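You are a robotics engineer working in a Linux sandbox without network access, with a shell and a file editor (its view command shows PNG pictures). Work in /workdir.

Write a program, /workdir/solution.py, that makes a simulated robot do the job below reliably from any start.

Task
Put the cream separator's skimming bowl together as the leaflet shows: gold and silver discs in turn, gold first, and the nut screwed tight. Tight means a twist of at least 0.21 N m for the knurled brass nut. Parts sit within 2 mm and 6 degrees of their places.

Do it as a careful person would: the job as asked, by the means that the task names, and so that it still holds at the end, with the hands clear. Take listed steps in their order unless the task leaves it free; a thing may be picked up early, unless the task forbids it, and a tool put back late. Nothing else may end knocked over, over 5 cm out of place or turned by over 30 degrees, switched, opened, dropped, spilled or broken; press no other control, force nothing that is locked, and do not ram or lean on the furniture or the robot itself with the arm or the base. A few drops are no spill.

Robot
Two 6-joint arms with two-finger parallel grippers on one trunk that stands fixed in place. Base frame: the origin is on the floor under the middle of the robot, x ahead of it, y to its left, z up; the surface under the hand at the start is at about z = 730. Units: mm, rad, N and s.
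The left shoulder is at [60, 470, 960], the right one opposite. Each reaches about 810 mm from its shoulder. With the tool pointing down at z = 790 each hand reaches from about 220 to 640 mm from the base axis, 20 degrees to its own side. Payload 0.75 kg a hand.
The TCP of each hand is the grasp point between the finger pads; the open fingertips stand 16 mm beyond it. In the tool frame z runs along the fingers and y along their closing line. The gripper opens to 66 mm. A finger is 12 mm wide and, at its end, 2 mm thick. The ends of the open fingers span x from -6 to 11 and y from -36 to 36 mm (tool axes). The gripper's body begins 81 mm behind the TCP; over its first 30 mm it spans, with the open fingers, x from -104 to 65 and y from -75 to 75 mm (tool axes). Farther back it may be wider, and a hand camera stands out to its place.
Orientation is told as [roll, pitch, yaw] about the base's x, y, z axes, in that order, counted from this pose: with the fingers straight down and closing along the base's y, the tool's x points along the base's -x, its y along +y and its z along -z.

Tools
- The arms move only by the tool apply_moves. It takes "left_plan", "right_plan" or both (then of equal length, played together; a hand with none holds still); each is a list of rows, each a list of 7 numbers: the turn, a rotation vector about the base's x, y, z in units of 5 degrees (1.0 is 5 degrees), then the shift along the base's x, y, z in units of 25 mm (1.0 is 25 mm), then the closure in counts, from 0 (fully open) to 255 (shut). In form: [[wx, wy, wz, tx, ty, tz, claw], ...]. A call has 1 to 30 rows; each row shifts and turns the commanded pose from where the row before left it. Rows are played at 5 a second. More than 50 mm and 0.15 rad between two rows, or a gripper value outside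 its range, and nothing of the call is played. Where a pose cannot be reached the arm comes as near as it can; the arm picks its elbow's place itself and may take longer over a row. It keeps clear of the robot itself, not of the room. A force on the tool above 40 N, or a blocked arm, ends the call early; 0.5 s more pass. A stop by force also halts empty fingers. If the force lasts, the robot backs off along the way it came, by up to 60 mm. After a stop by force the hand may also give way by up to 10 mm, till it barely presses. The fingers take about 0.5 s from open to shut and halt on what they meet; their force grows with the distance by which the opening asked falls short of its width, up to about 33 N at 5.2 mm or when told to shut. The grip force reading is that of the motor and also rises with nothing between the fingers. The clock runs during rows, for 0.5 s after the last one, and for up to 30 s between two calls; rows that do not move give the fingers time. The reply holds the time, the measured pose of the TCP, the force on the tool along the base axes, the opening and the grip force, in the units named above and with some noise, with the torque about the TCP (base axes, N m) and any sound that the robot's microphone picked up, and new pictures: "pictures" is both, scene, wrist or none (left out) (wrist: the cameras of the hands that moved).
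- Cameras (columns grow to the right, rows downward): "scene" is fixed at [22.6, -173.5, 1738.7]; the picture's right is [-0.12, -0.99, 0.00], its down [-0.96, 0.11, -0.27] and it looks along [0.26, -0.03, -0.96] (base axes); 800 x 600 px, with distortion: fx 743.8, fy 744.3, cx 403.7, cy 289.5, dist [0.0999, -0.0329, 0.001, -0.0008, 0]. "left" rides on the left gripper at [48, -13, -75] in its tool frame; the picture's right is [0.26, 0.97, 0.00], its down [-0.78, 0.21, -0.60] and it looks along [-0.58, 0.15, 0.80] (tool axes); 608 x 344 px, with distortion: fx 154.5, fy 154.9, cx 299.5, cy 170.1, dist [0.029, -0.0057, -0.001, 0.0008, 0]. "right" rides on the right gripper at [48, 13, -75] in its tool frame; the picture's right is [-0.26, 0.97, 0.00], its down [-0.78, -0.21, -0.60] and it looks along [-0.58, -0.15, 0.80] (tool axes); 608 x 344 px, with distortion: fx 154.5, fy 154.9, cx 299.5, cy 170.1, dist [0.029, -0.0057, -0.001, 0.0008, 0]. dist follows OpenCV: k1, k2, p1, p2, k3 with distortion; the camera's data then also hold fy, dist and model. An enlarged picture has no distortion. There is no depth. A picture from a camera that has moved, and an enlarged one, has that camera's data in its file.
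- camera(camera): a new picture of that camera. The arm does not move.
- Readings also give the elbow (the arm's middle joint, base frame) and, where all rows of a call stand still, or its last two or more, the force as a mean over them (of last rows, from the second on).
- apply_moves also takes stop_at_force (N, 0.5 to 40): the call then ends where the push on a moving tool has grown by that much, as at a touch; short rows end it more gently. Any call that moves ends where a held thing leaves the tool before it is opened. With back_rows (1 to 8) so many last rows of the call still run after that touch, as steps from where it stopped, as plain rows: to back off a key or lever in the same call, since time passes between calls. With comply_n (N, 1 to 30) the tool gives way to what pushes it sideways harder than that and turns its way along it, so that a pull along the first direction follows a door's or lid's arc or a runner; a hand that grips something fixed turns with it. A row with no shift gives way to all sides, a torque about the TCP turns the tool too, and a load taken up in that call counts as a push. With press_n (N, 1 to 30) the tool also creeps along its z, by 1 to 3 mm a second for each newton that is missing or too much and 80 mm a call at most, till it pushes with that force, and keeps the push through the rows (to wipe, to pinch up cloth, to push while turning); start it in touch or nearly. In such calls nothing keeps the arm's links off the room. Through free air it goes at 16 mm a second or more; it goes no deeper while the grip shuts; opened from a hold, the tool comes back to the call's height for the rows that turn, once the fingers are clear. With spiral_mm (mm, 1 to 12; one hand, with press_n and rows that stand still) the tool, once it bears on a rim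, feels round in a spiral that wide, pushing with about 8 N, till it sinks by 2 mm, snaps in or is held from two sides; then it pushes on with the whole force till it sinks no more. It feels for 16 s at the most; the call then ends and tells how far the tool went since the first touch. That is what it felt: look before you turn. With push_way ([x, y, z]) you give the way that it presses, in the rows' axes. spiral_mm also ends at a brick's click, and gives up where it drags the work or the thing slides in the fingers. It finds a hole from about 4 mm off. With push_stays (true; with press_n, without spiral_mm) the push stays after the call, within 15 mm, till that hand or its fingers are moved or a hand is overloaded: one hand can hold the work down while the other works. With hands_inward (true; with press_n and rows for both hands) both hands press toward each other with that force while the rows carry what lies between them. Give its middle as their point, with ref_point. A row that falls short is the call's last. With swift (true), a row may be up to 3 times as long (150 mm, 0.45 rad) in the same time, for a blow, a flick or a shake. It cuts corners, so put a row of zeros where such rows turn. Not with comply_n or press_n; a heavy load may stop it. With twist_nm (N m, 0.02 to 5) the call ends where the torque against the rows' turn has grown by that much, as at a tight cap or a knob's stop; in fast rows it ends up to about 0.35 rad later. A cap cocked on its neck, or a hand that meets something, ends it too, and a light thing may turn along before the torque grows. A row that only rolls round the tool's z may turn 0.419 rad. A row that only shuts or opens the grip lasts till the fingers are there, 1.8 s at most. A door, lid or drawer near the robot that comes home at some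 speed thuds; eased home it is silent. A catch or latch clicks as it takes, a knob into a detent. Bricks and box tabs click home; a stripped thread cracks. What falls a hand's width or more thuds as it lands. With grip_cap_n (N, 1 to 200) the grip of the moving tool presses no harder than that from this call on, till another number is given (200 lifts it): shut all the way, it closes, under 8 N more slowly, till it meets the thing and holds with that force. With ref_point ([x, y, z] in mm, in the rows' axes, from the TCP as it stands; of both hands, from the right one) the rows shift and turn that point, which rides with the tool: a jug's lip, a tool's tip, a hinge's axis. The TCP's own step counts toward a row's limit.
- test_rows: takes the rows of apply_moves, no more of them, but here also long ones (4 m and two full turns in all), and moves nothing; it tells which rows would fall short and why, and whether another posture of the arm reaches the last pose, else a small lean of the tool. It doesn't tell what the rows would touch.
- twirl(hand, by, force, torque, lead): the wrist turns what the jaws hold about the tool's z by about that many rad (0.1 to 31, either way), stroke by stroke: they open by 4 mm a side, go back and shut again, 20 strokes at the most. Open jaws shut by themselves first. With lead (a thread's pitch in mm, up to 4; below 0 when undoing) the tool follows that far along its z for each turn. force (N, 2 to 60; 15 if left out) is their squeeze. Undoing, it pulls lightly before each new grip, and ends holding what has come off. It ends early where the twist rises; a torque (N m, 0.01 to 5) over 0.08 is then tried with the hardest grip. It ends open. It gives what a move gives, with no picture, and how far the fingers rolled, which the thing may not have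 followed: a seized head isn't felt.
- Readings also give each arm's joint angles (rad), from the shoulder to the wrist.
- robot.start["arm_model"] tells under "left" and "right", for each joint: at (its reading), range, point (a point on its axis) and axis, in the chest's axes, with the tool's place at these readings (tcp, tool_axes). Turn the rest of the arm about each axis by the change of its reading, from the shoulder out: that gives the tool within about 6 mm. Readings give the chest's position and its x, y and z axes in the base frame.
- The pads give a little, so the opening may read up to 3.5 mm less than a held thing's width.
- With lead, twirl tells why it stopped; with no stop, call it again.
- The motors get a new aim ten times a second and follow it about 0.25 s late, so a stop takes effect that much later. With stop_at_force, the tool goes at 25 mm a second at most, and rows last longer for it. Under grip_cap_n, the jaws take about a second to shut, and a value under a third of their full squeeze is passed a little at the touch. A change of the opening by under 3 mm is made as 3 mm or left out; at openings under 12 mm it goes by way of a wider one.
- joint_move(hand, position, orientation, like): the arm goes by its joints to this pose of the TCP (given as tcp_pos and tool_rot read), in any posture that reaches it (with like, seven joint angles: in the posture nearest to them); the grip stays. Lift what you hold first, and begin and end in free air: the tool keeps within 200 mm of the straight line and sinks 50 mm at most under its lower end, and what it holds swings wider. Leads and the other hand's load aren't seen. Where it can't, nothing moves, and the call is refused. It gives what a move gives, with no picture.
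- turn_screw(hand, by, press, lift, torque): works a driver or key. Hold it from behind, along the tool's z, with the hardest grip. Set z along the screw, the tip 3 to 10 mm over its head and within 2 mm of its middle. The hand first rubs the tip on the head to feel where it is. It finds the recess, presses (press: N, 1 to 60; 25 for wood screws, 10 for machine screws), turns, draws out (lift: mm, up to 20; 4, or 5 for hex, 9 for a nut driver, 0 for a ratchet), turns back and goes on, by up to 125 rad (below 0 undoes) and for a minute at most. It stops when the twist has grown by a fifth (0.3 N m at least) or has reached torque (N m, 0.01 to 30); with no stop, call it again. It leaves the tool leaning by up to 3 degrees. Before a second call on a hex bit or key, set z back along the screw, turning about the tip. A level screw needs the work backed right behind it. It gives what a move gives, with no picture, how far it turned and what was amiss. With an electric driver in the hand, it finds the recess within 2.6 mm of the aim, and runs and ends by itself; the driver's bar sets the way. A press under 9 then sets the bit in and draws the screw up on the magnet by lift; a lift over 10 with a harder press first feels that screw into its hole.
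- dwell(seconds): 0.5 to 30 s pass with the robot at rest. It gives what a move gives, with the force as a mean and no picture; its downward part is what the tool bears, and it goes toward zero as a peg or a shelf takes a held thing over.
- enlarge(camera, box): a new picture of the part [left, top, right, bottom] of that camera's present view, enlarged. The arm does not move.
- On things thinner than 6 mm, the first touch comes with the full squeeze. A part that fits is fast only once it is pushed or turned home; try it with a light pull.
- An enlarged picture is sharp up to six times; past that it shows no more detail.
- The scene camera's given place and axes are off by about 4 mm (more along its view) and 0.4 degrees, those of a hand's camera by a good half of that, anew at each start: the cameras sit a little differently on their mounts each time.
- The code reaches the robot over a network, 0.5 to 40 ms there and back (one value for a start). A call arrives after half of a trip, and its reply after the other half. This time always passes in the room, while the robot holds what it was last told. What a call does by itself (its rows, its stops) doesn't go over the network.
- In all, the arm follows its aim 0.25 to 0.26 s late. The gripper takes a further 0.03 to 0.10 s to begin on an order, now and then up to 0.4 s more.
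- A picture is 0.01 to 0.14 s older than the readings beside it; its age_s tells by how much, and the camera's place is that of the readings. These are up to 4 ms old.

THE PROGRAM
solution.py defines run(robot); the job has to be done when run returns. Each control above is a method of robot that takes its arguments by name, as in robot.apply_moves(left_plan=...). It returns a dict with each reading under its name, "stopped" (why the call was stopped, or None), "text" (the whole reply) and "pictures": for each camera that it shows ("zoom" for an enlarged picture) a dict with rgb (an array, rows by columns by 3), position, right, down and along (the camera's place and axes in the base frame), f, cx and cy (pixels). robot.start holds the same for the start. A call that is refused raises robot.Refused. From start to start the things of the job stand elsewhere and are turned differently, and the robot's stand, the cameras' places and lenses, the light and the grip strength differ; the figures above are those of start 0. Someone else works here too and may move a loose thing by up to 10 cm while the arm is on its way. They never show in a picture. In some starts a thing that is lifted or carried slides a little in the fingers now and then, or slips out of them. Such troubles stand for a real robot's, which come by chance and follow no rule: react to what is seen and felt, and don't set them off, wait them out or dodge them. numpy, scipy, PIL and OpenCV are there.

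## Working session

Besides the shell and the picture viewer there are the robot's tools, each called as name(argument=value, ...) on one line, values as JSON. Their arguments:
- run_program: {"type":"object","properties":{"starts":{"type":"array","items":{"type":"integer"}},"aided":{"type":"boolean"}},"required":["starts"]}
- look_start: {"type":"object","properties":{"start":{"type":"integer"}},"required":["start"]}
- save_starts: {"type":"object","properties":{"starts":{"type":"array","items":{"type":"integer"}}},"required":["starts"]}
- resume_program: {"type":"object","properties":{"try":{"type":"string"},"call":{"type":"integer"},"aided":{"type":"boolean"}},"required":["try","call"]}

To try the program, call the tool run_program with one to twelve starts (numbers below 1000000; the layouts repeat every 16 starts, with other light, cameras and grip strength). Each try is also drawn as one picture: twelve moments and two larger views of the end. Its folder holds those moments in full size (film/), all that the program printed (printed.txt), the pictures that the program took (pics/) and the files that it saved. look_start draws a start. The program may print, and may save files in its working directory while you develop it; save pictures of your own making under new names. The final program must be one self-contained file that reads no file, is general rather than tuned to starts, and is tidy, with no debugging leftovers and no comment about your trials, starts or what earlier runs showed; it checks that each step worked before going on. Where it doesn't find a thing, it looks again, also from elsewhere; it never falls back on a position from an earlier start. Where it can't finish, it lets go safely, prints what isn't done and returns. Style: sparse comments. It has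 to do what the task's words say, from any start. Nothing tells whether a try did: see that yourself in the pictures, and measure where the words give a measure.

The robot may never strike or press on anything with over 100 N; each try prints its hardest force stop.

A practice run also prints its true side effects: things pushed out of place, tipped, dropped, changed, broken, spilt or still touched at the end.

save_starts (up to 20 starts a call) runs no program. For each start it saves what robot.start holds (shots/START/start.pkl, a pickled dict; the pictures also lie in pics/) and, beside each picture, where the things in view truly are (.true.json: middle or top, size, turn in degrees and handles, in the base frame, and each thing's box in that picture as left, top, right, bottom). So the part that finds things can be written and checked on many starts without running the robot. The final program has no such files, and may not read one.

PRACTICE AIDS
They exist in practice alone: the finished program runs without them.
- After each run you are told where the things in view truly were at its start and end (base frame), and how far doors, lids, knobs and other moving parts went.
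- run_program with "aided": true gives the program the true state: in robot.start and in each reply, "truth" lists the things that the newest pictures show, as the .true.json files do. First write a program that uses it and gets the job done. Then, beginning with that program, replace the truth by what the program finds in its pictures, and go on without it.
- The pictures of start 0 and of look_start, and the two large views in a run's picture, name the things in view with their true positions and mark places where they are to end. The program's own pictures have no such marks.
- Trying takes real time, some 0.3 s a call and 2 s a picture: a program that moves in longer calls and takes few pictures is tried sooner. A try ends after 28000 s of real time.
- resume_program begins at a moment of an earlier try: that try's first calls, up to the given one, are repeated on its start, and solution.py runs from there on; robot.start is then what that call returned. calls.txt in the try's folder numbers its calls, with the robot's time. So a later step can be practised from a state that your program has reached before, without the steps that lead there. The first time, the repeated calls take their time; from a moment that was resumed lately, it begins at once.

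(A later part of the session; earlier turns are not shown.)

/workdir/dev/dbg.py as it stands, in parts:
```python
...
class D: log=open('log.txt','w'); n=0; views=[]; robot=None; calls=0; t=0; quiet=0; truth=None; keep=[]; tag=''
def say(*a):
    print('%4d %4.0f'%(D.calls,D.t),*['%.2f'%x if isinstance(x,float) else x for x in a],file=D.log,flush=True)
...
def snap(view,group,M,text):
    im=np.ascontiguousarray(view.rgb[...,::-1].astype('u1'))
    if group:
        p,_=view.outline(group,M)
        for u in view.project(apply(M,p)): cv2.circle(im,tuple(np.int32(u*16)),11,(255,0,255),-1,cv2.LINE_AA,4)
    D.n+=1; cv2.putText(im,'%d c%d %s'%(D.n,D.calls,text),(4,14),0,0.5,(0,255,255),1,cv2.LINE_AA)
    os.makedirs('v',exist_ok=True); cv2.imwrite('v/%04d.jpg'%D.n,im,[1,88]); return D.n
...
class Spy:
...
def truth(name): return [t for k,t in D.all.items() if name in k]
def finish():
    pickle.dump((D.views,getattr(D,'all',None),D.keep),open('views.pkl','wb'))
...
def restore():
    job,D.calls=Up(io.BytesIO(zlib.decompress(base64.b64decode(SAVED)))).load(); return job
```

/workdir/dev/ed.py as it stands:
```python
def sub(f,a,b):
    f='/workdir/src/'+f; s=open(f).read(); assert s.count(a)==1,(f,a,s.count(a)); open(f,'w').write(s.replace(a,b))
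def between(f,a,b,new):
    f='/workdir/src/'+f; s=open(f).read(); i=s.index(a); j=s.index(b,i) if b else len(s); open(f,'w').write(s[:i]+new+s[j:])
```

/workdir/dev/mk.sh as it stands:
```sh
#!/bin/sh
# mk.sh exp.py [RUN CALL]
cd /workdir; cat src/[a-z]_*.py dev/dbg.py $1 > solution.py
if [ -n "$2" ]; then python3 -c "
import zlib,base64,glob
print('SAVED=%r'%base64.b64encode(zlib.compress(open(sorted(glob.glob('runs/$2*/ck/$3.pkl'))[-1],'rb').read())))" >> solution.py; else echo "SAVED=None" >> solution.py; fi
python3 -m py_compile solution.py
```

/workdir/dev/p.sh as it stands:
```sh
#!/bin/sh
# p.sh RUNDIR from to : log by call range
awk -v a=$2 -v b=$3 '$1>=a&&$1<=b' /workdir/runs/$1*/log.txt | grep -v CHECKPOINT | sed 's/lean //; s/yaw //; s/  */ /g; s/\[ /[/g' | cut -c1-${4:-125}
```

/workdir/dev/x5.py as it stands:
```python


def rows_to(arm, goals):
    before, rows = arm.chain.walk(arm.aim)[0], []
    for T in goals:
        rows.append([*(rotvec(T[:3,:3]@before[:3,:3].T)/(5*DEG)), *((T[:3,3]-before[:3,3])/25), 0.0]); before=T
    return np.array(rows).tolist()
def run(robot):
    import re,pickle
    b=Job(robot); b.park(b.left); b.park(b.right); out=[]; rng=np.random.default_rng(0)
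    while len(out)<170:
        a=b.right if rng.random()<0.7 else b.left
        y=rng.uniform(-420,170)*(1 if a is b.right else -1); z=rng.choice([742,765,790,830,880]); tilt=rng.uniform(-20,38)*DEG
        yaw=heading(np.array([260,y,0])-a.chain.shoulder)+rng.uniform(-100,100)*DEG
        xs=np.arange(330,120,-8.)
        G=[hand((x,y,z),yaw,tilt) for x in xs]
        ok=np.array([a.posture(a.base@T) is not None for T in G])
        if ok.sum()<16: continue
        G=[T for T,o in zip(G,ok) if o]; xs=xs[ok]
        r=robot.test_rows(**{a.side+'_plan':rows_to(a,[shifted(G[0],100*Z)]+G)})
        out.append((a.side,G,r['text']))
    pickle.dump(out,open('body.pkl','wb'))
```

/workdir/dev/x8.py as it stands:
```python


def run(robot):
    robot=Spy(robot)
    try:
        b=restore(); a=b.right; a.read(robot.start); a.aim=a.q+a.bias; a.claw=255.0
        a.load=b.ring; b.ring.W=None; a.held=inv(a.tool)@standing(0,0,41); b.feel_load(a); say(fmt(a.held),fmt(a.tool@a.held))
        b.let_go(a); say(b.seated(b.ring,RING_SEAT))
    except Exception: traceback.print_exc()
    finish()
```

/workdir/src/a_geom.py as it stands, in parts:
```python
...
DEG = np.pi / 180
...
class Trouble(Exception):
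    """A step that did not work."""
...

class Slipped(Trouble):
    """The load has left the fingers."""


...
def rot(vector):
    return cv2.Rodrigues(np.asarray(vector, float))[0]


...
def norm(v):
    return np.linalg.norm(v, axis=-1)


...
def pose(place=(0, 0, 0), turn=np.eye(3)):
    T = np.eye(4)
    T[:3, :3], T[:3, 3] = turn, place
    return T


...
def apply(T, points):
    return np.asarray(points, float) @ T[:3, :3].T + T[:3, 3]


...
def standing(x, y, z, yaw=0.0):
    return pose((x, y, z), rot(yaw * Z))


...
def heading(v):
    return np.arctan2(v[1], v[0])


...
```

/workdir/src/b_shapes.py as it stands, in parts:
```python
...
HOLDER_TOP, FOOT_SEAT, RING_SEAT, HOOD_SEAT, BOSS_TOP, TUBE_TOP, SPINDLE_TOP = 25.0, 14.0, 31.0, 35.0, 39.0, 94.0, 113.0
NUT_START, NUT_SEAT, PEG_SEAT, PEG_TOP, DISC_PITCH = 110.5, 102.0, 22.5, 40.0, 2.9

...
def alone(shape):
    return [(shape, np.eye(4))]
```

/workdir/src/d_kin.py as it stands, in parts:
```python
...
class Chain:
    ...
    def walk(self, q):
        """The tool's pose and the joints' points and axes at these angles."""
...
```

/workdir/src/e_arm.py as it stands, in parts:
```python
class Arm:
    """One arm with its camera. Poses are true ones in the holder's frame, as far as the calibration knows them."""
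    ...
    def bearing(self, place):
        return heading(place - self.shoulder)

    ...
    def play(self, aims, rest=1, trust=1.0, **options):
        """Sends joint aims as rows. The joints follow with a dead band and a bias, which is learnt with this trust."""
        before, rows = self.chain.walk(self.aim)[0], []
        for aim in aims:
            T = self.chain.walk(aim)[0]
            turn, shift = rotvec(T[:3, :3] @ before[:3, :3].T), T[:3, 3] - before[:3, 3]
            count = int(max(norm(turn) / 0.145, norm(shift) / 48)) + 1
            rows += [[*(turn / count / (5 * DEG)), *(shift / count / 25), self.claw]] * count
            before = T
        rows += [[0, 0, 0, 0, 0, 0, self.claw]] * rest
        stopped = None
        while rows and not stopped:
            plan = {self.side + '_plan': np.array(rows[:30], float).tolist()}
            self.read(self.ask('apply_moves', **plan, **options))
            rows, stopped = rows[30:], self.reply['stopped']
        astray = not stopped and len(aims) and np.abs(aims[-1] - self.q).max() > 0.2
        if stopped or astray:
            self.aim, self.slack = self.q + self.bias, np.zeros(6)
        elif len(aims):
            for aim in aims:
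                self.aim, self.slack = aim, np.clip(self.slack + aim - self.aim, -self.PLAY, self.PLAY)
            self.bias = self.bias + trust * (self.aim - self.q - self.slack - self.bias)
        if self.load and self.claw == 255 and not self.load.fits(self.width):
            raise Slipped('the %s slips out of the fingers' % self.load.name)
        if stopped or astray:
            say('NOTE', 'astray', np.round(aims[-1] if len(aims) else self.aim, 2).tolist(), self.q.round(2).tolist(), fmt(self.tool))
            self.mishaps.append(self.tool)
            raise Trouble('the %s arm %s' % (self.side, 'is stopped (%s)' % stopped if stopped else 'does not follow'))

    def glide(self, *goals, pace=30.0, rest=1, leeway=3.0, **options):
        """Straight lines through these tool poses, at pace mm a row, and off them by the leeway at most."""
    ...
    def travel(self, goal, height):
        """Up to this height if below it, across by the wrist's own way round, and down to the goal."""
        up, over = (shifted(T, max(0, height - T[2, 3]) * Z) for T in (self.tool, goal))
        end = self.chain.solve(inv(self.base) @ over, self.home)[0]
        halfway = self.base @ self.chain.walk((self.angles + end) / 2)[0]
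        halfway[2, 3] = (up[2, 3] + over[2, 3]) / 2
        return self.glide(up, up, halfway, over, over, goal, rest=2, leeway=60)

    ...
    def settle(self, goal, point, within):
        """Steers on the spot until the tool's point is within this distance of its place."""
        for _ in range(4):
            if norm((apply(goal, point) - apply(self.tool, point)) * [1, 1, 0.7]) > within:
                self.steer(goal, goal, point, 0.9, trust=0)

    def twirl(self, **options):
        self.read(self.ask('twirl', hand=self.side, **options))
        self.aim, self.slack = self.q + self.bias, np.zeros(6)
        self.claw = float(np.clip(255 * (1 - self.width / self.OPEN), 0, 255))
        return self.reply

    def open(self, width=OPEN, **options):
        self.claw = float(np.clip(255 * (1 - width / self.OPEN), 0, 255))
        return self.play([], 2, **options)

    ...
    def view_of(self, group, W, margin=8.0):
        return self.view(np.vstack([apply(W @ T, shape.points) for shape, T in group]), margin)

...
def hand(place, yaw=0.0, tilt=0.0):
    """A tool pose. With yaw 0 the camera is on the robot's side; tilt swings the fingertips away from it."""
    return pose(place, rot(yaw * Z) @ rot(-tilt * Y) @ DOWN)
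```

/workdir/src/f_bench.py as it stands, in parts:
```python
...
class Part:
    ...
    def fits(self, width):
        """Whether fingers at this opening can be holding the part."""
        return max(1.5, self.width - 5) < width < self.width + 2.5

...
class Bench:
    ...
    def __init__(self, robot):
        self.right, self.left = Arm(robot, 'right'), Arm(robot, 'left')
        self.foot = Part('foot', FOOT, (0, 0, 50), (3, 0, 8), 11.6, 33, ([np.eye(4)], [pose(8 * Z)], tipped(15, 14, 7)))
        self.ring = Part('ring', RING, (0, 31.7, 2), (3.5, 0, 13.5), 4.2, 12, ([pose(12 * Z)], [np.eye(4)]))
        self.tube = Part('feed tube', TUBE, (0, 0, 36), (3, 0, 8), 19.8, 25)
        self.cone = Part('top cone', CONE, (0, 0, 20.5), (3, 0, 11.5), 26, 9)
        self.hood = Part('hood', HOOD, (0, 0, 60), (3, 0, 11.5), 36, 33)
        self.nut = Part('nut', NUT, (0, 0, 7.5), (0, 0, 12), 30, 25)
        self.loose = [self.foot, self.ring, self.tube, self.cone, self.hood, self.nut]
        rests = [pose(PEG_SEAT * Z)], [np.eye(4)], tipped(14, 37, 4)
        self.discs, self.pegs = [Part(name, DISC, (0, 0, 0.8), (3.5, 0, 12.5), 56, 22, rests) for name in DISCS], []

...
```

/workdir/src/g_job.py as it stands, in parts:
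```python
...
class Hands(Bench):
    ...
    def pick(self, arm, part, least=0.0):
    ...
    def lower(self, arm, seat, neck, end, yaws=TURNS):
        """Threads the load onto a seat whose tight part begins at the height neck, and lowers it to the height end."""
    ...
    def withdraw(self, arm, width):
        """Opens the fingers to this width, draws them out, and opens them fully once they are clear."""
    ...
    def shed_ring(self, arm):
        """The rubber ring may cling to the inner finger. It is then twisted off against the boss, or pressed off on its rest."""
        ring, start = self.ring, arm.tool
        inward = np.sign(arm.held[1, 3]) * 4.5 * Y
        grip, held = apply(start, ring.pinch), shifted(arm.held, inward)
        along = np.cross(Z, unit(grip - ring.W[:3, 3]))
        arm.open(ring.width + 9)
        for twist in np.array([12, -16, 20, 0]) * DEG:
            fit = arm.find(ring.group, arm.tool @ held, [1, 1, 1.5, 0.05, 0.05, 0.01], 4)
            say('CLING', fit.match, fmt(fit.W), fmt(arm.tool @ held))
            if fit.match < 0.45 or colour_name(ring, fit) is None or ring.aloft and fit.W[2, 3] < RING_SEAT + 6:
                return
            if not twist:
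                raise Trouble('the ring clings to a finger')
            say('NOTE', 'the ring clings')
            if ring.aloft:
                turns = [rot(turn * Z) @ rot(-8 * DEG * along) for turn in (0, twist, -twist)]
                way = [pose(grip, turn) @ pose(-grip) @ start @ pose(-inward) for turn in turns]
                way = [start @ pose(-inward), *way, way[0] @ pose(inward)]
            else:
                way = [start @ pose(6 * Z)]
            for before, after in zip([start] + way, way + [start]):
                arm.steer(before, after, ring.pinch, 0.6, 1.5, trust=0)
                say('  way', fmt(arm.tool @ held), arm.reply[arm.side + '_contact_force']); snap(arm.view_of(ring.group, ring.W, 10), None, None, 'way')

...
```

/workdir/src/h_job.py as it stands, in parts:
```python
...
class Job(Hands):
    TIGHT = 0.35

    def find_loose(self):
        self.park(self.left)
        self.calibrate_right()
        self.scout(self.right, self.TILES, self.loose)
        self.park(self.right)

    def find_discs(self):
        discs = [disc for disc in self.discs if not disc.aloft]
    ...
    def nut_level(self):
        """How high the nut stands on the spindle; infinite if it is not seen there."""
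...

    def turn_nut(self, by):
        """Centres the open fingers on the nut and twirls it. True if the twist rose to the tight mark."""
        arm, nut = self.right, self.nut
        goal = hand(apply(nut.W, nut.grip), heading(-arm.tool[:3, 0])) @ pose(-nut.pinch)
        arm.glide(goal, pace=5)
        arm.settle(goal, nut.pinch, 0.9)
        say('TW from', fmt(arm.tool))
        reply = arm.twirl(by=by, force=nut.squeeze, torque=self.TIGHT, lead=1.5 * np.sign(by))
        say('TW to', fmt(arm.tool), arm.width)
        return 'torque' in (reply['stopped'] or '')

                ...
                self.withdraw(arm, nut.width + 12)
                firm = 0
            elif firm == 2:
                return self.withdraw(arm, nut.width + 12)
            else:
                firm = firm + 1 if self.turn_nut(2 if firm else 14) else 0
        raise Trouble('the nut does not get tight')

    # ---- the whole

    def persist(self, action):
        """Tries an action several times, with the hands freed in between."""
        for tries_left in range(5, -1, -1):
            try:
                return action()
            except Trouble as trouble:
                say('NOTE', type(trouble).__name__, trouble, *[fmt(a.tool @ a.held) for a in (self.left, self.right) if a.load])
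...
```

View /workdir/dev/m0.png

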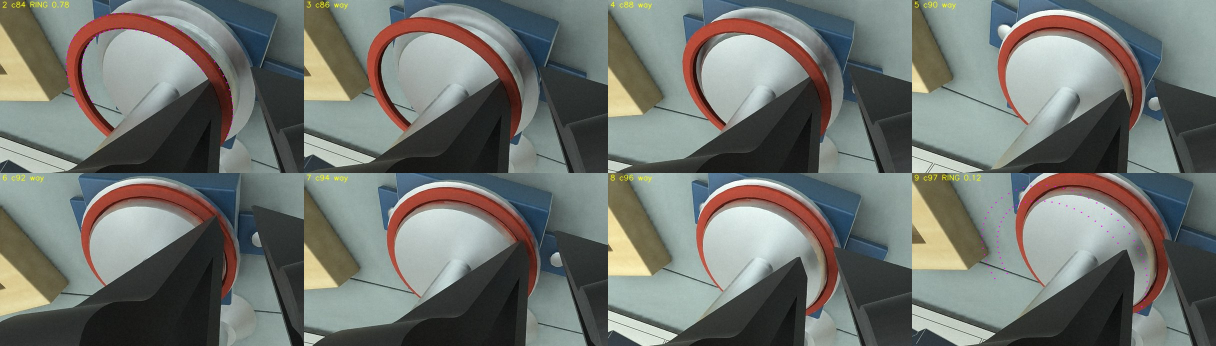

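```bash
cd /workdir && python3 - <<'E'
import sys; sys.path.insert(0,'dev')
from ed import *
sub('g_job.py','''                turns = [rot(turn * Z) @ rot(-8 * DEG * along) for turn in (0, twist, -twist)]
                way = [pose(grip, turn) @ pose(-grip) @ start @ pose(-inward) for turn in turns]
                way = [start @ pose(-inward), *way, way[0] @ pose(inward)]
''','''                turns = np.eye(3), rot(-8 * DEG * along), rot(twist * Z) @ rot(-8 * DEG * along)
                way = [pose(grip, turn) @ pose(-grip) @ start @ pose(-inward) for turn in turns]
''')
sub('g_job.py',"; snap(arm.view_of(ring.group, ring.W, 10), None, None, 'way')","")
sub('g_job.py',"np.array([12, -16, 20, 0]) * DEG","np.array([13, -13, 18, -18, 0]) * DEG")
E
ls runs/030_start16/ck; dev/mk.sh dev/x8.py 030_start16 79; dev/p.sh 030_start25 520 560 130 | grep -v HOLDER | head -24; echo; dev/p.sh 030_start28 560 590 130 | grep -v HOLDER | head -24
```

```text
24.pkl
36.pkl
43.pkl
79.pkl
 520 736 HOVER nut [-0.6 0.1 116.1] [0. 0.1] 45 [-0. 0.2] True
 521 738 INSIDE 2.47 nut [-0.3 -0.1 111.5] [0. 0.1] 45 [-2.1, -1.6, 8.4]
 521 738 END 2.47 nut [-0.3 -0.1 111.5] [0. 0.1] 45 [-2.1, -1.6, 8.4]
 522 796 TEXT twirl ['fingers rolled: 3.997', 'strokes: 4']
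 523 796 v169 NUT m 0.73 n 104 [-0.8 -0.6 110.1] [0.2 -0.4] -0 d [-0.8 -0.8 1.1]
 523 796 TW level 0.73 [-0.8 -0.6 110.1] [0.2 -0.4] -0
 528 802 TW from [-1. -1.2 130.5] [-0.4 -0.5] 160
 529 884 STOP twirl it turns too hard, or the strokes slip, at about 0.33 N m
 529 884 TEXT twirl ['fingers rolled: 1.623', 'strokes: 4', 'stopped: it turns too hard, or the strokes slip, at about 0.33 N m']
 529 884 TW to [4.2 -4. 114.5] [0.6 -1.4] -40 65.80
 530 884 v170 NUT m 0.85 n 105 [-0.9 -0.4 110.2] [0. -0.3] -0 d [-0.9 -0.6 0.2]
 530 884 TW level 0.85 [-0.9 -0.4 110.2] [0. -0.3] -0
 535 890 TW from [-0.9 -0.8 132.5] [-0. -0.2] -40
 536 942 TEXT twirl ['fingers rolled: 13.998', 'strokes: 6']
 536 942 TW to [-0.4 -0.7 128.8] [0.3 -0.3] -119 44.40
 537 942 v171 NUT m 0.78 n 103 [-0.4 -0.2 106.5] [0.3 -0.3] -0 d [-0.4 -0.4 1. ]
 537 942 TW level 0.78 [-0.4 -0.2 106.5] [0.3 -0.3] -0
 538 943 TW from [-0.7 -1. 126.3] [0.1 -0.2] -119
 539 1003 TEXT twirl ['fingers rolled: 12.392', 'strokes: 5']
 539 1003 TW to [-2.1 -1.7 132.7] [-0.4 0.3] 65 66.00
 540 1003 v172 NUT m 0.72 n 103 [-0.7 0. 105.2] [0.4 -0.3] -0 d [-0.7 -0.2 -0.8]
 540 1003 TW level 0.72 [-0.7 0. 105.2] [0.4 -0.3] -0
 542 1006 TW from [-1.1 -0.5 124.4] [-0.1 0. ] 64
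 543 1070 TEXT twirl ['fingers rolled: 6.301', 'strokes: 4']

 561 812 v175 NUT m 0.81 n 90 [3.9 -0.5 141. ] [-0.6 0.7] -135 d [-0. -0. 0.1]
 563 813 v176 NUT m 0.78 n 90 [1.2 0.3 145.8] [-0.7 0.5] -135 d [0. 0. 0.]
 564 813 v177 DISC+CONE+HOOD m 0.69 n 218 [-0.1 0.4 0.2] [-0.1 -0.3] 0 d [-0.1 0.4 0.2]
 568 819 HOVER nut [-0.5 0.7 117.1] [0.3 -0.3] 45 [-0.1 0.4] True
 569 820 INSIDE 2.81 nut [-0.3 -0.1 111.8] [0.2 -0.3] 45 [-2.7, -2.2, 8.1]
 569 820 END 2.81 nut [-0.3 -0.1 111.8] [0.2 -0.3] 45 [-2.7, -2.2, 8.1]
 570 838 TEXT twirl ['fingers rolled: 3.997', 'strokes: 3']
 571 838 v178 NUT m 0.73 n 104 [-0.9 -0.1 110.6] [0.3 -0.7] -0 d [-0.8 -0.6 1.1]
 571 838 TW level 0.73 [-0.9 -0.1 110.6] [0.3 -0.7] -0
 576 843 TW from [-0. 0.7 131.6] [0.8 -0.6] 178
 577 908 TEXT twirl ['fingers rolled: 13.998', 'strokes: 6']
 577 908 TW to [-1. -0.7 118.5] [1.2 -1.4] -131 44.30
 578 908 v179 NUT m 0.41 n 104 [-0.1 0.1 104.8] [-0.1 -0. ] -0 d [0. -0.3 0.3]
 578 908 TW level 0.41 [-0.1 0.1 104.8] [-0.1 -0. ] -0
 578 908 NOTE Trouble the nut is not on its thread
 585 916 v180 NUT m 0.74 n 103 [-0.8 -0.2 107. ] [0.6 -0.9] -0 d [-0.8 -0.6 2. ]
 585 916 TW level 0.74 [-0.8 -0.2 107. ] [0.6 -0.9] -0
 586 916 v181 NUT m 0.74 n 103 [-0.9 -0.2 107. ] [0.6 -0.8] -0 d [-0.8 -0.6 2. ]
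 586 916 TW level 0.74 [-0.9 -0.2 107. ] [0.6 -0.8] -0
 587 918 TW from [-0.9 -0.5 127.7] [0.1 0.2] -139
 588 970 TEXT twirl ['fingers rolled: 13.998', 'strokes: 6']
 588 970 TW to [2. -0.1 132.9] [-0.5 0.4] 141 44.30
 589 970 v182 NUT m 0.80 n 104 [-1.4 -0.6 105. ] [0.4 -0.6] -0 d [-1.4 -1. 1. ]
 589 970 TW level 0.80 [-1.4 -0.6 105. ] [0.4 -0.6] -0
```

resume_program(try="030_start16", call=129)

```text
start 16: the program ran to its end; ended at 259 s after 13 calls; force stops 0; side effects: none; picture: runs/038_start16/film.png
truly, at the start (base frame, mm): bowl foot with spindle middle [239.0, -201.0, 779.0], turned -111.0 degrees; red sealing ring middle [358.0, -277.0, 744.0], turned -52.0 degrees; feed tube middle [569.0, -455.0, 757.0], turned -35.0 degrees; gold cone disc middle [363.0, 22.0, 760.0], turned -95.0 degrees; silver cone disc middle [269.0, -57.0, 760.0], turned -95.0 degrees; gold cone disc middle [283.0, 116.0, 760.0], turned -95.0 degrees; silver cone disc middle [449.0, 15.0, 760.0], turned -95.0 degrees; gold cone disc middle [356.0, -64.0, 760.0], turned -95.0 degrees; silver cone disc middle [370.0, 109.0, 760.0], turned -95.0 degrees; gold cone disc middle [442.0, -71.0, 760.0], turned -95.0 degrees; silver cone disc middle [276.0, 29.0, 760.0], turned -95.0 degrees; gold cone disc middle [456.0, 102.0, 760.0], turned -95.0 degrees; white top cone middle [275.0, -384.0, 743.0], turned -110.0 degrees; bowl hood middle [410.0, -541.0, 763.0], turned -90.0 degrees; knurled brass nut middle [337.0, -497.0, 737.0], turned 161.0 degrees; pegged seal rest middle [358.0, -277.0, 739.0], turned -52.0 degrees
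truly, at the end (base frame, mm): bowl foot with spindle middle [405.0, -160.0, 793.0], turned -90.0 degrees; red sealing ring middle [405.0, -160.0, 763.0], turned 35.0 degrees; feed tube middle [569.0, -455.0, 757.0], turned -35.0 degrees; gold cone disc middle [363.0, 22.0, 760.0], turned -95.0 degrees; silver cone disc middle [269.0, -57.0, 760.0], turned -95.0 degrees; gold cone disc middle [283.0, 116.0, 760.0], turned -95.0 degrees; silver cone disc middle [449.0, 15.0, 760.0], turned -95.0 degrees; gold cone disc middle [356.0, -64.0, 760.0], turned -95.0 degrees; silver cone disc middle [370.0, 109.0, 760.0], turned -95.0 degrees; gold cone disc middle [442.0, -71.0, 760.0], turned -95.0 degrees; silver cone disc middle [276.0, 29.0, 760.0], turned -95.0 degrees; gold cone disc middle [456.0, 102.0, 760.0], turned -95.0 degrees; white top cone middle [275.0, -384.0, 743.0], turned -110.0 degrees; bowl hood middle [410.0, -541.0, 763.0], turned -90.0 degrees; knurled brass nut middle [337.0, -497.0, 737.0], turned 161.0 degrees; square socket rest middle [455.0, -295.0, 740.0], turned -90.0 degrees
```

```bash
cd /workdir && dev/p.sh 038 0 999 100 | grep -v " v[0-9]" | head -14
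```

```text
 80 248 [3.1 30.3 20.3] [10.7 1.1] -136 [0.2 0. 41.6] lean [0.5 0. ] yaw -0
 82 249 CLING 0.82 [-4.3 3.7 43. ] [2. 2.4] -0 [-3.8 3.7 41.7] lean [0.6 0.4] yaw -0
 82 249 NOTE the ring clings
 83 251 way [-3.9 3.1 41.4] [0.5 0.4] 0 [-2.1, -0.3, 4.2]
 84 252 way [1.8 1.1 37.2] [-5.4 -5.5] 0 [0.9, 1.1, 8.2]
 85 253 way [-4. -7.9 37.2] [-4.4 -6.9] 13 [-2.6, -0.5, 3.3]
 86 254 way [-1.9 -0.9 40.9] [-0. -0.4] 0 [-1.8, -1.1, 1.0]
 87 254 CLING 0.34 [-0.6 -1.6 40. ] [1.4 -0.2] 0 [-1.9 -0.9 40.9] lean [-0. -0.4] yaw 0
 92 259 SEATED ring 31.00 0.93 [-0.1 0.1 30.3] [-0.1 -0.2] 0
 92 259 True
```

```bash
cd /workdir; cat > dev/tw.py <<'E'
import re,sys,glob
for d in sorted(glob.glob('/workdir/runs/%s*'%sys.argv[1])):
    out=[]
    for l in open(d+'/log.txt'):
        v=[float(x) for x in re.findall(r'-?\d+\.?\d*',l[10:])]
        if 'TEXT twirl' in l: out.append('r%.1f/%d%s'%(v[0],v[1],'T' if 'asked' in l else 'H%.2f'%v[-1] if 'hard' in l else '?' if 'stopped' in l else ''))
        elif 'TW level' in l: out.append('L%.1f%s'%(v[3],'(%.2f)'%v[0] if v[0]<0.6 else ''))
        elif 'TW to' in l: out.append('z%.0f,%.0f'%(v[2],(v[0]**2+v[1]**2)**.5))
        elif 'END' in l and 'nut' in l: out.append('E%.1f'%v[3])
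        elif 'MEASURE' in l: out.append(l[11:].strip())
        elif out and 'NOTE' in l: out.append('!'+l[16:60].strip())
    if out: print(d.split('start')[-1],' '.join(out))
E
python3 dev/tw.py 030; dev/p.sh 030_start25 543 552 150 | grep -v " v[0-9]" | head; grep -n "measure" -B3 -A12 dev/x5.py | head -40
```

```text
17 E111.2 r4.0/3 L110.2 r3.8/5 z124,5 L109.6 r4.2/4 z124,5 L109.2 r14.0/6 z128,1 L105.6 r6.2/6 z108,2 L104.8 r9.5/4 z119,6 L102.7 r0.3/2T z124,2 L102.5 r1.4/3T z124,3 L102.4
18 E111.8 r4.0/3 L108.7(0.47) r14.0/5 z118,1 L110.3 r13.1/5 z120,4 L107.6 r14.0/5 z117,2 L105.4 r6.7/4T z121,1 L102.2 r1.0/3T z126,4 L101.8
24 E111.4 r4.0/3 L110.2 r14.0/6 z131,7 L107.5 r14.0/6 z123,1 L103.6 r8.0/5T z126,10 L102.3 r0.7/2T z117,2 L102.2
25 E111.5 r4.0/4 L110.1 r1.6/4H0.33 z114,6 L110.2 r14.0/6 z129,1 L106.5 r12.4/5 z133,3 L105.2 r6.3/4 z110,2 L103.0 !rouble a pose is out of reach of the right a L101.8 L101.8 r0.2/2T z120,2 L101.9 r1.4/3H0.11 z127,9 L102.8 r3.2/4T z121,1 L102.1 r2.0/2 z119,4 L103.1 r2.8/3T z127,2 L102.3 r0.7/2T z127,8 L102.8
27 E111.1 r4.0/3 L110.3 r14.0/5 z124,1 L107.8 r0.5/1? z119,2 L106.7 r14.0/6 z122,2 L103.6 r1.7/2? z119,1 L102.8 r6.9/4H0.32 z119,2 L102.7 r2.8/5T z120,2 L102.0 r0.7/2T z125,9 L102.9
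28 E111.8 r4.0/3 L110.6 r14.0/6 z118,1 L104.8(0.41) !rouble the nut is not on its thread L107.0 L107.0 r14.0/6 z133,2 L105.0 r14.0/5 z114,2 L104.6 r4.3/3T z127,2 L103.2 r2.0/4 z126,5 L103.5 r0.8/2T z130,7 L103.2 r1.5/4T z122,4 L102.4
29 E111.2 r4.0/3 L109.9 r14.0/6 z119,2 L107.2 r14.0/6 z122,1 L103.6 r14.0/5 z115,1 L102.0 r0.5/2T z121,2 L101.8 r0.5/2T z121,1 L102.2
31 E111.6 r4.0/3 L109.0(0.48) r14.0/6 z121,1 L106.9(0.56) r14.0/6 z124,1 L102.3(0.48) r7.5/5T z120,2 L100.7(0.57) r2.0/4 z125,6 L101.8(0.59) r0.9/2T z128,6 L102.1 r1.7/3T z130,11 L102.4
 543 1070 TEXT twirl ['fingers rolled: 6.301', 'strokes: 4']
 543 1070 TW to [1.6 0.4 110.2] [0.2 1.3] 44 66.00
 544 1070 TW level 0.83 [-0.6 -0.4 103. ] [0.5 -0.8] -0
 544 1070 NOTE Trouble a pose is out of reach of the right arm
 551 1083 TW level 0.80 [-0.4 -0.2 101.8] [0.4 -0.4] -0
 552 1083 TW level 0.80 [-0.4 -0.2 101.8] [0.4 -0.4] -0
```

```bash
cd /workdir && python3 - <<'E'
import sys; sys.path.insert(0,'dev')
from ed import *
sub('e_arm.py','''    def twirl(self, **options):''','''    def roll(self, by, rest=1):
        """Turns the last joint alone."""
        self.play([self.aim + np.r_[np.zeros(5), by]], rest, 0)

    def twirl(self, **options):''')
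E
grep -n "STEP nut" runs/030_start29/log.txt; ls runs/030_start29/ck | sort -n | tail -3 | tr '\n' ' '
cat > dev/x10.py <<'E'


def run(robot):
    robot=Spy(robot)
    try:
        b=restore(); a=b.right; nut=b.nut; a.mishaps=getattr(a,'mishaps',[])
        def tr():
            t=truth('nut'); return '%s %s'%(t[0]['centre'],[v for k,v in t[0].items() if 'turn' in k or 'yaw' in k]) if t else ''
        def st(): return 'lag %.3f tq %.2f F %s w %.1f/%.0f'%(a.aim[5]-a.q[5],np.array(a.reply['right_moment'])@a.chain.walk(a.q)[0][:3,2],np.array(a.reply['right_contact_force']),a.width,a.reply['right_gripper_force'])
        b.pick(a,nut); b.lower(a,b.stack,SPINDLE_TOP+1,NUT_START-1.5); a.load=None; nut.aloft=True
        say('S axis',a.chain.walk(a.q)[2][5]@a.chain.walk(a.q)[0][:3,2],a.q[5],st())
        for k in range(16):
            a.roll(min(4.2,2.1-a.q[5])); s=st(); p=a.tool[:3,3]; lag=a.aim[5]-a.q[5]
            a.open(42); a.roll(-4.2); L=b.nut_level(); say('S',k,s,p,'L %.1f'%L,tr(),st())
            if lag>0.03 and L<104: break
            goal=hand(apply(nut.W,nut.grip),heading(-a.tool[:3,0]))@pose(-nut.pinch); a.settle(goal,nut.pinch,0.7)
            a.open(0,grip_cap_n=7)
        a.roll(2.0); b.nut_level(); goal=hand(apply(nut.W,nut.grip),heading(-a.tool[:3,0]))@pose(-nut.pinch); a.settle(goal,nut.pinch,0.7)
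        a.open(0,grip_cap_n=200); q0=a.q[5]; say('S',st(),tr())
        for k in range(26):
            a.roll(0.025 if k<14 else 0.06,2); a.view_of(nut.group,nut.W); say('S %.3f'%(a.q[5]-q0),st(),tr())
    except Exception: traceback.print_exc()
    finish()
E
dev/mk.sh dev/x10.py 030_start29 $(grep "STEP nut" runs/030_start29/log.txt | awk '{print $1}')
```

```text
313: 484  693 STEP nut
455.pkl 484.pkl 542.pkl 
```

resume_program(try="030_start29", call=484, aided=true)

```text
start 29: the program ran to its end; ended at 730 s after 25 calls; force stops 0; side effects: none; picture: runs/039_start29/film.png
truly, at the start (base frame, mm): bowl foot with spindle middle [331.0, -415.0, 779.0], turned 92.0 degrees; red sealing ring middle [332.0, -313.0, 744.0], turned -80.0 degrees; feed tube middle [461.0, -420.0, 757.0], turned 10.0 degrees; gold cone disc middle [361.0, 25.0, 760.0], turned -98.0 degrees; silver cone disc middle [263.0, -50.0, 760.0], turned -98.0 degrees; gold cone disc middle [287.0, 122.0, 760.0], turned -98.0 degrees; silver cone disc middle [448.0, 13.0, 760.0], turned -98.0 degrees; gold cone disc middle [350.0, -62.0, 760.0], turned -98.0 degrees; silver cone disc middle [373.0, 111.0, 760.0], turned -98.0 degrees; gold cone disc middle [436.0, -73.0, 760.0], turned -98.0 degrees; silver cone disc middle [275.0, 36.0, 760.0], turned -98.0 degrees; gold cone disc middle [459.0, 99.0, 760.0], turned -98.0 degrees; white top cone middle [322.0, -178.0, 743.0], turned -84.0 degrees; bowl hood middle [467.0, -506.0, 763.0], turned -175.0 degrees; knurled brass nut middle [250.0, -491.0, 737.0], turned -3.0 degrees; pegged seal rest middle [332.0, -313.0, 739.0], turned -80.0 degrees
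truly, at the end (base frame, mm): bowl foot with spindle middle [405.0, -160.0, 793.0], turned 90.0 degrees; red sealing ring middle [406.0, -160.0, 763.0], turned -122.0 degrees; feed tube middle [405.0, -160.0, 796.0], turned 56.0 degrees; gold cone disc middle [405.0, -159.0, 779.0], turned -112.0 degrees; silver cone disc middle [406.0, -160.0, 787.0], turned -111.0 degrees; gold cone disc middle [406.0, -160.0, 790.0], turned -127.0 degrees; silver cone disc middle [405.0, -159.0, 793.0], turned -97.0 degrees; gold cone disc middle [406.0, -160.0, 785.0], turned -111.0 degrees; silver cone disc middle [405.0, -160.0, 799.0], turned -114.0 degrees; gold cone disc middle [405.0, -159.0, 796.0], turned -67.0 degrees; silver cone disc middle [406.0, -159.0, 782.0], turned -116.0 degrees; gold cone disc middle [405.0, -160.0, 802.0], turned -127.0 degrees; white top cone middle [406.0, -159.0, 811.0], turned -99.0 degrees; bowl hood middle [405.0, -160.0, 798.0], turned -134.0 degrees; knurled brass nut middle [405.0, -160.0, 847.0], turned -82.0 degrees; square socket rest middle [455.0, -295.0, 740.0], turned -90.0 degrees
Traceback (most recent call last):
  File "solution.py", line 1597, in run
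    a.open(42); a.roll(-4.2); L=b.nut_level(); say('S',k,s,p,'L %.1f'%L,tr(),st())
                ~~~~~~^^^^^^
  File "solution.py", line 610, in roll
    self.play([self.aim + np.r_[np.zeros(5), by]], rest, 0)
    ~~~~~~~~~^^^^^^^^^^^^^^^^^^^^^^^^^^^^^^^^^^^^^^^^^^^^^^
  File "solution.py", line 566, in play
    raise Trouble('the %s arm %s' % (self.side, 'is stopped (%s)' % stopped if stopped else 'does not follow'))
<run_path>.Trouble: the right arm does not follow
```

```bash
cd /workdir; grep -E " S |TEXT|STOP|NOTE" runs/039*/log.txt | cut -c11-190 | sed 's/  */ /g; s/\[ /[/g; s/lag //g; s/tq //g; s/\.0,/,/g' | head -48
```

```text
S axis 1.00 -0.05 0.003 -0.01 F [-1.2 -1.2 10.4] w 29.0/25
 TEXT apply_moves ['right hand out of reach, approached as far as the arm can: row 8 (row 8: joint 6 at its end (1 is at the shoulder); short by 1.0 mm and 0.14 rad)']
NOTE astray [0.71, 0.49, 1.55, 0.05, 1.1, -2.1] [0.71, 0.52, 1.53, 0.06, 1.13, 3.05] [-1.8 -0.1 124.1] lean [-0.5 1.2] yaw 46
```

```bash
cd /workdir && python3 - <<'E'
import sys; sys.path.insert(0,'dev')
from ed import *
sub('e_arm.py','''        self.play([self.aim + np.r_[np.zeros(5), by]], rest, 0)
''','''        self.play(np.linspace(self.aim, self.aim + np.r_[np.zeros(5), by], int(abs(by) / 0.144) + 2)[1:], rest, 0)
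''')
E
sed -i 's/min(4.2,2.1-a.q\[5\])/min(4.1,2.05-a.q[5])/; s/a.roll(-4.2)/a.roll(-4.1)/' dev/x10.py; dev/mk.sh dev/x10.py 030_start29 484
```

```text
(no output)
```

resume_program(try="030_start29", call=484, aided=true)

```text
start 29: the program ran to its end; ended at 917 s after 106 calls; force stops 0; side effects: sb hood is still touched; sb nut is still touched; picture: runs/040_start29/film.png
truly, at the start (base frame, mm): bowl foot with spindle middle [331.0, -415.0, 779.0], turned 92.0 degrees; red sealing ring middle [332.0, -313.0, 744.0], turned -80.0 degrees; feed tube middle [461.0, -420.0, 757.0], turned 10.0 degrees; gold cone disc middle [361.0, 25.0, 760.0], turned -98.0 degrees; silver cone disc middle [263.0, -50.0, 760.0], turned -98.0 degrees; gold cone disc middle [287.0, 122.0, 760.0], turned -98.0 degrees; silver cone disc middle [448.0, 13.0, 760.0], turned -98.0 degrees; gold cone disc middle [350.0, -62.0, 760.0], turned -98.0 degrees; silver cone disc middle [373.0, 111.0, 760.0], turned -98.0 degrees; gold cone disc middle [436.0, -73.0, 760.0], turned -98.0 degrees; silver cone disc middle [275.0, 36.0, 760.0], turned -98.0 degrees; gold cone disc middle [459.0, 99.0, 760.0], turned -98.0 degrees; white top cone middle [322.0, -178.0, 743.0], turned -84.0 degrees; bowl hood middle [467.0, -506.0, 763.0], turned -175.0 degrees; knurled brass nut middle [250.0, -491.0, 737.0], turned -3.0 degrees; pegged seal rest middle [332.0, -313.0, 739.0], turned -80.0 degrees
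truly, at the end (base frame, mm): bowl foot with spindle middle [410.0, -155.0, 798.0], turned 90.0 degrees; red sealing ring middle [407.0, -158.0, 767.0], turned -123.0 degrees; bowl hood middle [411.0, -154.0, 803.0], turned -135.0 degrees; knurled brass nut middle [414.0, -150.0, 843.0], turned 40.0 degrees; square socket rest middle [455.0, -295.0, 740.0], turned -90.0 degrees; leaflet middle [614.0, -156.0, 863.0], turned -91.0 degrees; pegged seal rest middle [332.0, -313.0, 739.0], turned -80.0 degrees; pegged draining board middle [361.0, 25.0, 750.0], turned -97.0 degrees; short end board middle [405.0, 395.0, 769.0], turned -90.0 degrees; short end board middle [405.0, 335.0, 769.0], turned -90.0 degrees; carved flower block middle [290.0, 365.0, 741.0], turned -90.0 degrees; slotted end rest middle [405.0, 365.0, 742.0], turned -90.0 degrees; dark locking bar middle [270.0, 522.0, 745.0], turned 0.0 degrees; dark locking bar middle [270.0, 658.0, 745.0], turned 0.0 degrees; leaflet middle [616.0, 590.0, 863.0], turned -90.0 degrees
Traceback (most recent call last):
  File "solution.py", line 1596, in run
    a.roll(min(4.1,2.05-a.q[5])); s=st(); p=a.tool[:3,3]; lag=a.aim[5]-a.q[5]
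    ~~~~~~^^^^^^^^^^^^^^^^^^^^^^
  File "solution.py", line 610, in roll
    self.play(np.linspace(self.aim, self.aim + np.r_[np.zeros(5), by], int(abs(by) / 0.144) + 2)[1:], rest, 0)
    ~~~~~~~~~^^^^^^^^^^^^^^^^^^^^^^^^^^^^^^^^^^^^^^^^^^^^^^^^^^^^^^^^^^^^^^^^^^^^^^^^^^^^^^^^^^^^^^^^^^^^^^^^^
  File "solution.py", line 566, in play
    raise Trouble('the %s arm %s' % (self.side, 'is stopped (%s)' % stopped if stopped else 'does not follow'))
<run_path>.Trouble: the right arm is stopped (stopped in row 11 (right hand): the held thing left the tool; the commanded pose is now the measured one)
```

```bash
cd /workdir; grep -E " S |TEXT|STOP|NOTE" runs/040*/log.txt | cut -c11-190 | sed 's/  */ /g; s/\[ /[/g; s/lag //g; s/tq //g; s/\.0,/,/g; s/\[40[45], -160, //' | cut -c1-110 | head -48
```

```text
S axis 1.00 -0.07 0.000 0.01 F [-3.6 -1.6 6.7] w 29.0/25
S 0 -0.000 -0.05 F [-5.1 -4.2 7. ] w 29.0/25 [0.7 -1.1 131.2] L 111.5 847.0] [-80.0] 0.001 -0.02 F [-2.8 -2.2 
S 1 -0.009 -0.04 F [-2.9 -2.4 -0.6] w 28.8/8 [-0.1 -1.2 133.6] L 110.8 847.0] [59.0] 0.002 0.06 F [-0.2 -0.4 -
S 2 -0.003 -0.04 F [-1.2 -1.1 0.9] w 29.5/5 [-1.2 -1.5 126. ] L 109.8 846.0] [-171.0] -0.003 -0.00 F [-2.2 -2.
S 3 -0.006 -0.05 F [0.1 -0.6 -0.1] w 29.8/7 [-1.5 -1.1 128.2] L 109.0 845.0] [-43.0] 0.000 -0.02 F [-1. -2. 0.
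S 4 -0.007 -0.10 F [-2.9 -2.3 -0.4] w 29.0/4 [-0.4 -0.4 124.5] L 108.0 844.0] [91.0] -0.000 0.02 F [-1.6 -1.3 
S 5 -0.006 -0.05 F [-1.2 0.2 -0.1] w 29.2/5 [-1.9 -0.9 125.1] L 106.7 843.0] [-143.0] 0.003 -0.00 F [-3.3 -1.8
S 6 -0.004 -0.04 F [-0.1 0.1 -0.2] w 29.0/6 [-1.3 -0.3 123.6] L 106.4 842.0] [-1.0] -0.001 0.03 F [-0.9 -3.5 0
S 7 -0.006 -0.03 F [-3.1 -2.5 -0.4] w 29.2/5 [-0.5 -0.5 123.9] L 105.1 841.0] [125.0] 0.004 0.00 F [0. 0.3 0.2
S 8 -0.004 -0.01 F [-2.6 -2.8 -0.3] w 29.8/6 [-0.3 -0.9 124.5] L 104.4 840.0] [-103.0] 0.001 0.01 F [-0.2 -0.3
S 9 0.003 -0.10 F [-1.3 0.5 -0.1] w 29.5/7 [-1.6 1.1 120.7] L 103.0 839.0] [42.0] 0.005 0.01 F [-3.6 -2.9 0.6]
 STOP apply_moves stopped in row 11 (right hand): the held thing left the tool; the commanded pose is now the 
 TEXT apply_moves ['stopped in row 11 (right hand): the held thing left the tool; the commanded pose is now th
NOTE astray [0.71, 0.49, 1.55, 0.05, 1.09, 2.05] [0.69, 0.51, 1.55, 0.05, 1.1, -0.58] [4.6 -5.4 125.3] lean [0
```

```bash
cd /workdir
python3 - <<'E'
import sys; sys.path.insert(0,'dev')
from ed import *
sub('a_geom.py','''class Slipped(Trouble):
    """The load has left the fingers."""
''','''class Stopped(Trouble):
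    """A move that the robot has ended early."""
''')
sub('e_arm.py',"raise Slipped('the %s slips","raise Trouble('the %s slips")
sub('e_arm.py',"""            self.mishaps.append(self.tool)
            raise Trouble('the %s arm %s' % (self.side, 'is stopped (%s)' % stopped if stopped else 'does not follow'))
""","""            self.mishaps.append(self.tool)
            raise Stopped('the %s arm %s' % (self.side, 'is stopped (%s)' % stopped if stopped else 'does not follow'))
""")
between('e_arm.py','    def roll(self','    def open(self','''    def roll(self, by, pace=0.14, rest=1, **options):
        """Turns the last joint alone, by pace rad a row. False if the move is stopped."""
        aims = np.linspace(self.aim, self.aim + np.r_[np.zeros(5), by], int(abs(by) / pace) + 2)[1:]
        try:
            self.play(aims, rest, 0, **options)
        except Stopped:
            return False
        return True

    def twist(self):
        """The torque with which the wrist turns about the tool's z, N m."""
        return -self.chain.walk(self.q)[0][:3, 2] @ self.reply[self.side + '_moment']

''')
between('h_job.py','    def turn_nut(self','    # ---- the whole','''    def grip_nut(self):
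        """Opens, winds the wrist back and grips the nut anew. Gives its level and the wrist's idle torque."""
        arm, nut = self.right, self.nut

        def centre(within):
            goal = hand(apply(nut.W, nut.grip), heading(-arm.tool[:3, 0])) @ pose(-nut.pinch)
            if norm(goal[:3, 3] - arm.tool[:3, 3]) > 15:
                arm.glide(goal, pace=5)
            arm.settle(goal, nut.pinch, within)

        arm.open(nut.width + 14)
        arm.roll(-self.SWING - 0.1 - arm.q[5])
        centre(3)
        level = self.nut_level()
        if level > SPINDLE_TOP:
            raise Trouble('the nut is not on its thread')
        centre(0.8)
        arm.roll(0.1, rest=2)
        idle = arm.twist()
        arm.open(0, grip_cap_n=nut.squeeze)
        if not nut.fits(arm.width):
            raise Trouble('the fingers miss the nut')
        return level, idle

    def tighten(self, idle):
        """Turns on in small steps until the nut withstands the tight twist. False if it keeps turning."""
        arm, borne = self.right, [0.0]
        while len(borne) < 25 and arm.roll(0.015, rest=3):
            borne.append(arm.twist() - idle)
            say('TIGHTEN %.2f lag %.3f q %.3f' % (borne[-1], arm.aim[5] - arm.q[5], arm.q[5]), arm.tool[:3, 3])
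            if min(borne[-2:]) > self.TIGHT:
                return True
        return False

    def screw_nut(self):
        arm, nut, free = self.right, self.nut, True
        if nut.aloft:
            arm.travel(hand((*self.stack.W[:2, 3], self.HIGH - 15), arm.bearing(self.stack.W[:3, 3])), self.HIGH - 15)
        if not nut.aloft or self.nut_level() > SPINDLE_TOP:
            self.pick(arm, nut)
            self.lower(arm, self.stack, SPINDLE_TOP + 1, NUT_START - 2)
            nut.W, nut.aloft, arm.load = standing(*self.stack.W[:2, 3], NUT_START), True, None
            free = arm.roll(2.7 - arm.q[5], twist_nm=self.SNUG)
        for _ in range(24):
            level, idle = self.grip_nut()
            near = level < NUT_SEAT + 2.7
            if near and not free and self.tighten(idle):
                return self.withdraw(arm, nut.width + 14)
            if not near and not free:
                arm.roll(-0.8)  # it may be cocked on the thread
            free = arm.roll(self.SWING - arm.q[5], 0.03 if near else 0.14, twist_nm=self.SNUG)
            say('TW stroke', level, idle, free, arm.q[5], arm.twist(), arm.tool[:3, 3])
        raise Trouble('the nut does not get tight')

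''')
sub('h_job.py',"    TIGHT = 0.35\n","    SNUG, TIGHT = 0.15, 0.31  # N m\n    SWING = 2.0  # of the wrist to either side, rad\n")
sub('b_shapes.py',"= 110.5, 102.0,","= 111.0, 102.0,")
sub('f_bench.py',"(0, 0, 12), 30, 25)","(0, 0, 12), 30, 33)")
E
sed -n '/def roll/,/def open/p' src/e_arm.py | tail -4; grep -n "Slipped" src/*.py
cat > dev/x10.py <<'E'


def measure(b,n=8,step=0.025):
    a=b.right; nut=b.nut
    def tr():
        t=truth('nut'); return '%s'%[v for k,v in t[0].items() if 'turn' in k or 'yaw' in k] if t else ''
    a.travel(hand((*b.stack.W[:2,3],b.HIGH-15),a.bearing(b.stack.W[:3,3])),b.HIGH-15)
    level,idle=b.grip_nut(); q0=a.q[5]; out=[tr()]
    for k in range(n):
        if not a.roll(step,rest=3): break
        if D.truth: a.view_of(nut.group,nut.W)
        out.append('%.3f:%.2f%s'%(a.q[5]-q0,a.twist()-idle,tr())+('(%.0f)'%norm(a.tool[:2,3]) if norm(a.tool[:2,3])>3 else ''))
    say('MEASURE',*out); b.withdraw(a,44)
def run(robot):
    robot=Spy(robot)
    try:
        b=restore(); b.nut.squeeze=33
        b.screw_nut(); measure(b,16)
    except Exception: traceback.print_exc()
    finish()
E
dev/mk.sh dev/x10.py 030_start29 484
```

```text
        """The torque with which the wrist turns about the tool's z, N m."""
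        return -self.chain.walk(self.q)[0][:3, 2] @ self.reply[self.side + '_moment']

    def open(self, width=OPEN, **options):
```

resume_program(try="030_start29", call=484, aided=true)

```text
start 29: the program ran to its end; ended at 1073 s after 222 calls; force stops 0; side effects: none; picture: runs/041_start29/film.png
truly, at the start (base frame, mm): bowl foot with spindle middle [331.0, -415.0, 779.0], turned 92.0 degrees; red sealing ring middle [332.0, -313.0, 744.0], turned -80.0 degrees; feed tube middle [461.0, -420.0, 757.0], turned 10.0 degrees; gold cone disc middle [361.0, 25.0, 760.0], turned -98.0 degrees; silver cone disc middle [263.0, -50.0, 760.0], turned -98.0 degrees; gold cone disc middle [287.0, 122.0, 760.0], turned -98.0 degrees; silver cone disc middle [448.0, 13.0, 760.0], turned -98.0 degrees; gold cone disc middle [350.0, -62.0, 760.0], turned -98.0 degrees; silver cone disc middle [373.0, 111.0, 760.0], turned -98.0 degrees; gold cone disc middle [436.0, -73.0, 760.0], turned -98.0 degrees; silver cone disc middle [275.0, 36.0, 760.0], turned -98.0 degrees; gold cone disc middle [459.0, 99.0, 760.0], turned -98.0 degrees; white top cone middle [322.0, -178.0, 743.0], turned -84.0 degrees; bowl hood middle [467.0, -506.0, 763.0], turned -175.0 degrees; knurled brass nut middle [250.0, -491.0, 737.0], turned -3.0 degrees; pegged seal rest middle [332.0, -313.0, 739.0], turned -80.0 degrees
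truly, at the end (base frame, mm): bowl foot with spindle middle [405.0, -160.0, 793.0], turned 88.0 degrees; red sealing ring middle [406.0, -160.0, 763.0], turned -126.0 degrees; bowl hood middle [406.0, -160.0, 798.0], turned -138.0 degrees; knurled brass nut middle [405.0, -160.0, 839.0], turned 28.0 degrees; square socket rest middle [455.0, -295.0, 740.0], turned -90.0 degrees; leaflet middle [614.0, -156.0, 863.0], turned -91.0 degrees; pegged seal rest middle [332.0, -313.0, 739.0], turned -80.0 degrees; short end board middle [405.0, 395.0, 769.0], turned -90.0 degrees; pegged draining board middle [361.0, 25.0, 750.0], turned -97.0 degrees; short end board middle [405.0, 335.0, 769.0], turned -90.0 degrees; carved flower block middle [290.0, 365.0, 741.0], turned -90.0 degrees; slotted end rest middle [405.0, 365.0, 742.0], turned -90.0 degrees; dark locking bar middle [270.0, 522.0, 745.0], turned 0.0 degrees; dark locking bar middle [270.0, 658.0, 745.0], turned 0.0 degrees; leaflet middle [616.0, 590.0, 863.0], turned -90.0 degrees
```

```bash
cd /workdir; grep -E "TW stroke|TIGHTEN|TEXT|MEASURE" runs/041*/log.txt | cut -c1-400 | sed 's/  */ /g; s/\[ /[/g; s/TW stroke//; s/TIGHTEN//' | tail -22
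```

```text
 628 984  0.11 lag 0.011 q -1.830 [3.2 -1.5 122. ]
 629 985  0.12 lag 0.026 q -1.830 [3. -1.6 122. ]
 630 987  0.11 lag 0.020 q -1.809 [3.3 -1.8 122. ]
 631 988  0.13 lag 0.029 q -1.803 [3.3 -1.8 122. ]
 632 989  0.11 lag 0.023 q -1.781 [3.5 -2.5 122. ]
 633 991  0.23 lag 0.032 q -1.776 [3.4 -2.6 121.9]
 634 992  0.21 lag 0.031 q -1.759 [3.5 -2.6 122. ]
 635 994  0.22 lag 0.035 q -1.749 [3.6 -2.7 121.9]
 636 995  0.22 lag 0.035 q -1.734 [3.8 -2.9 122. ]
 637 996  0.27 lag 0.036 q -1.719 [3.9 -3.1 122. ]
 638 998  0.24 lag 0.040 q -1.708 [3.8 -3.3 121.9]
 639 999  0.20 lag 0.034 q -1.687 [4. -3.3 122. ]
 640 1000  0.27 lag 0.041 q -1.680 [4. -3.4 122. ]
 641 1006 TEXT apply_moves ['stopped in row 23 (right hand): the held thing left the tool; the commanded pose is now the measured one']
 641 1006  103.03 -0.02 False -0.99 0.01 [9.2 -5.3 128.8]
 653 1019  0.02 lag 0.011 q -1.994 [-0.3 -0.3 121.1]
 654 1020  0.08 lag 0.012 q -1.981 [-0.3 -0.1 121.1]
 655 1022  0.12 lag 0.026 q -1.979 [-0.2 -0.1 121.1]
 656 1023  0.30 lag 0.036 q -1.974 [-0.2 0. 121.1]
 657 1024  0.33 lag 0.036 q -1.959 [-0.2 0. 121.2]
 658 1026  0.32 lag 0.045 q -1.953 [-0.1 0. 121.1]
 702 1069 MEASURE [29.0] 0.005:0.23[29.0] 0.018:0.30[29.0] 0.042:0.31[29.0] 0.061:0.32[29.0] 0.094:0.29[29.0] 0.116:0.23[28.0] 0.170:0.12[29.0](3) 0.194:0.09[29.0](4) 0.214:0.14[29.0](4) 0.233:0.17[28.0](4) 0.261:0.17[28.0](4) 0.283:0.20[28.0](5) 0.299:0.28[28.0](5) 0.326:0.25[28.0](6) 0.342:0.29[28.0](6) 0.369:0.28[28.0](6)
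```

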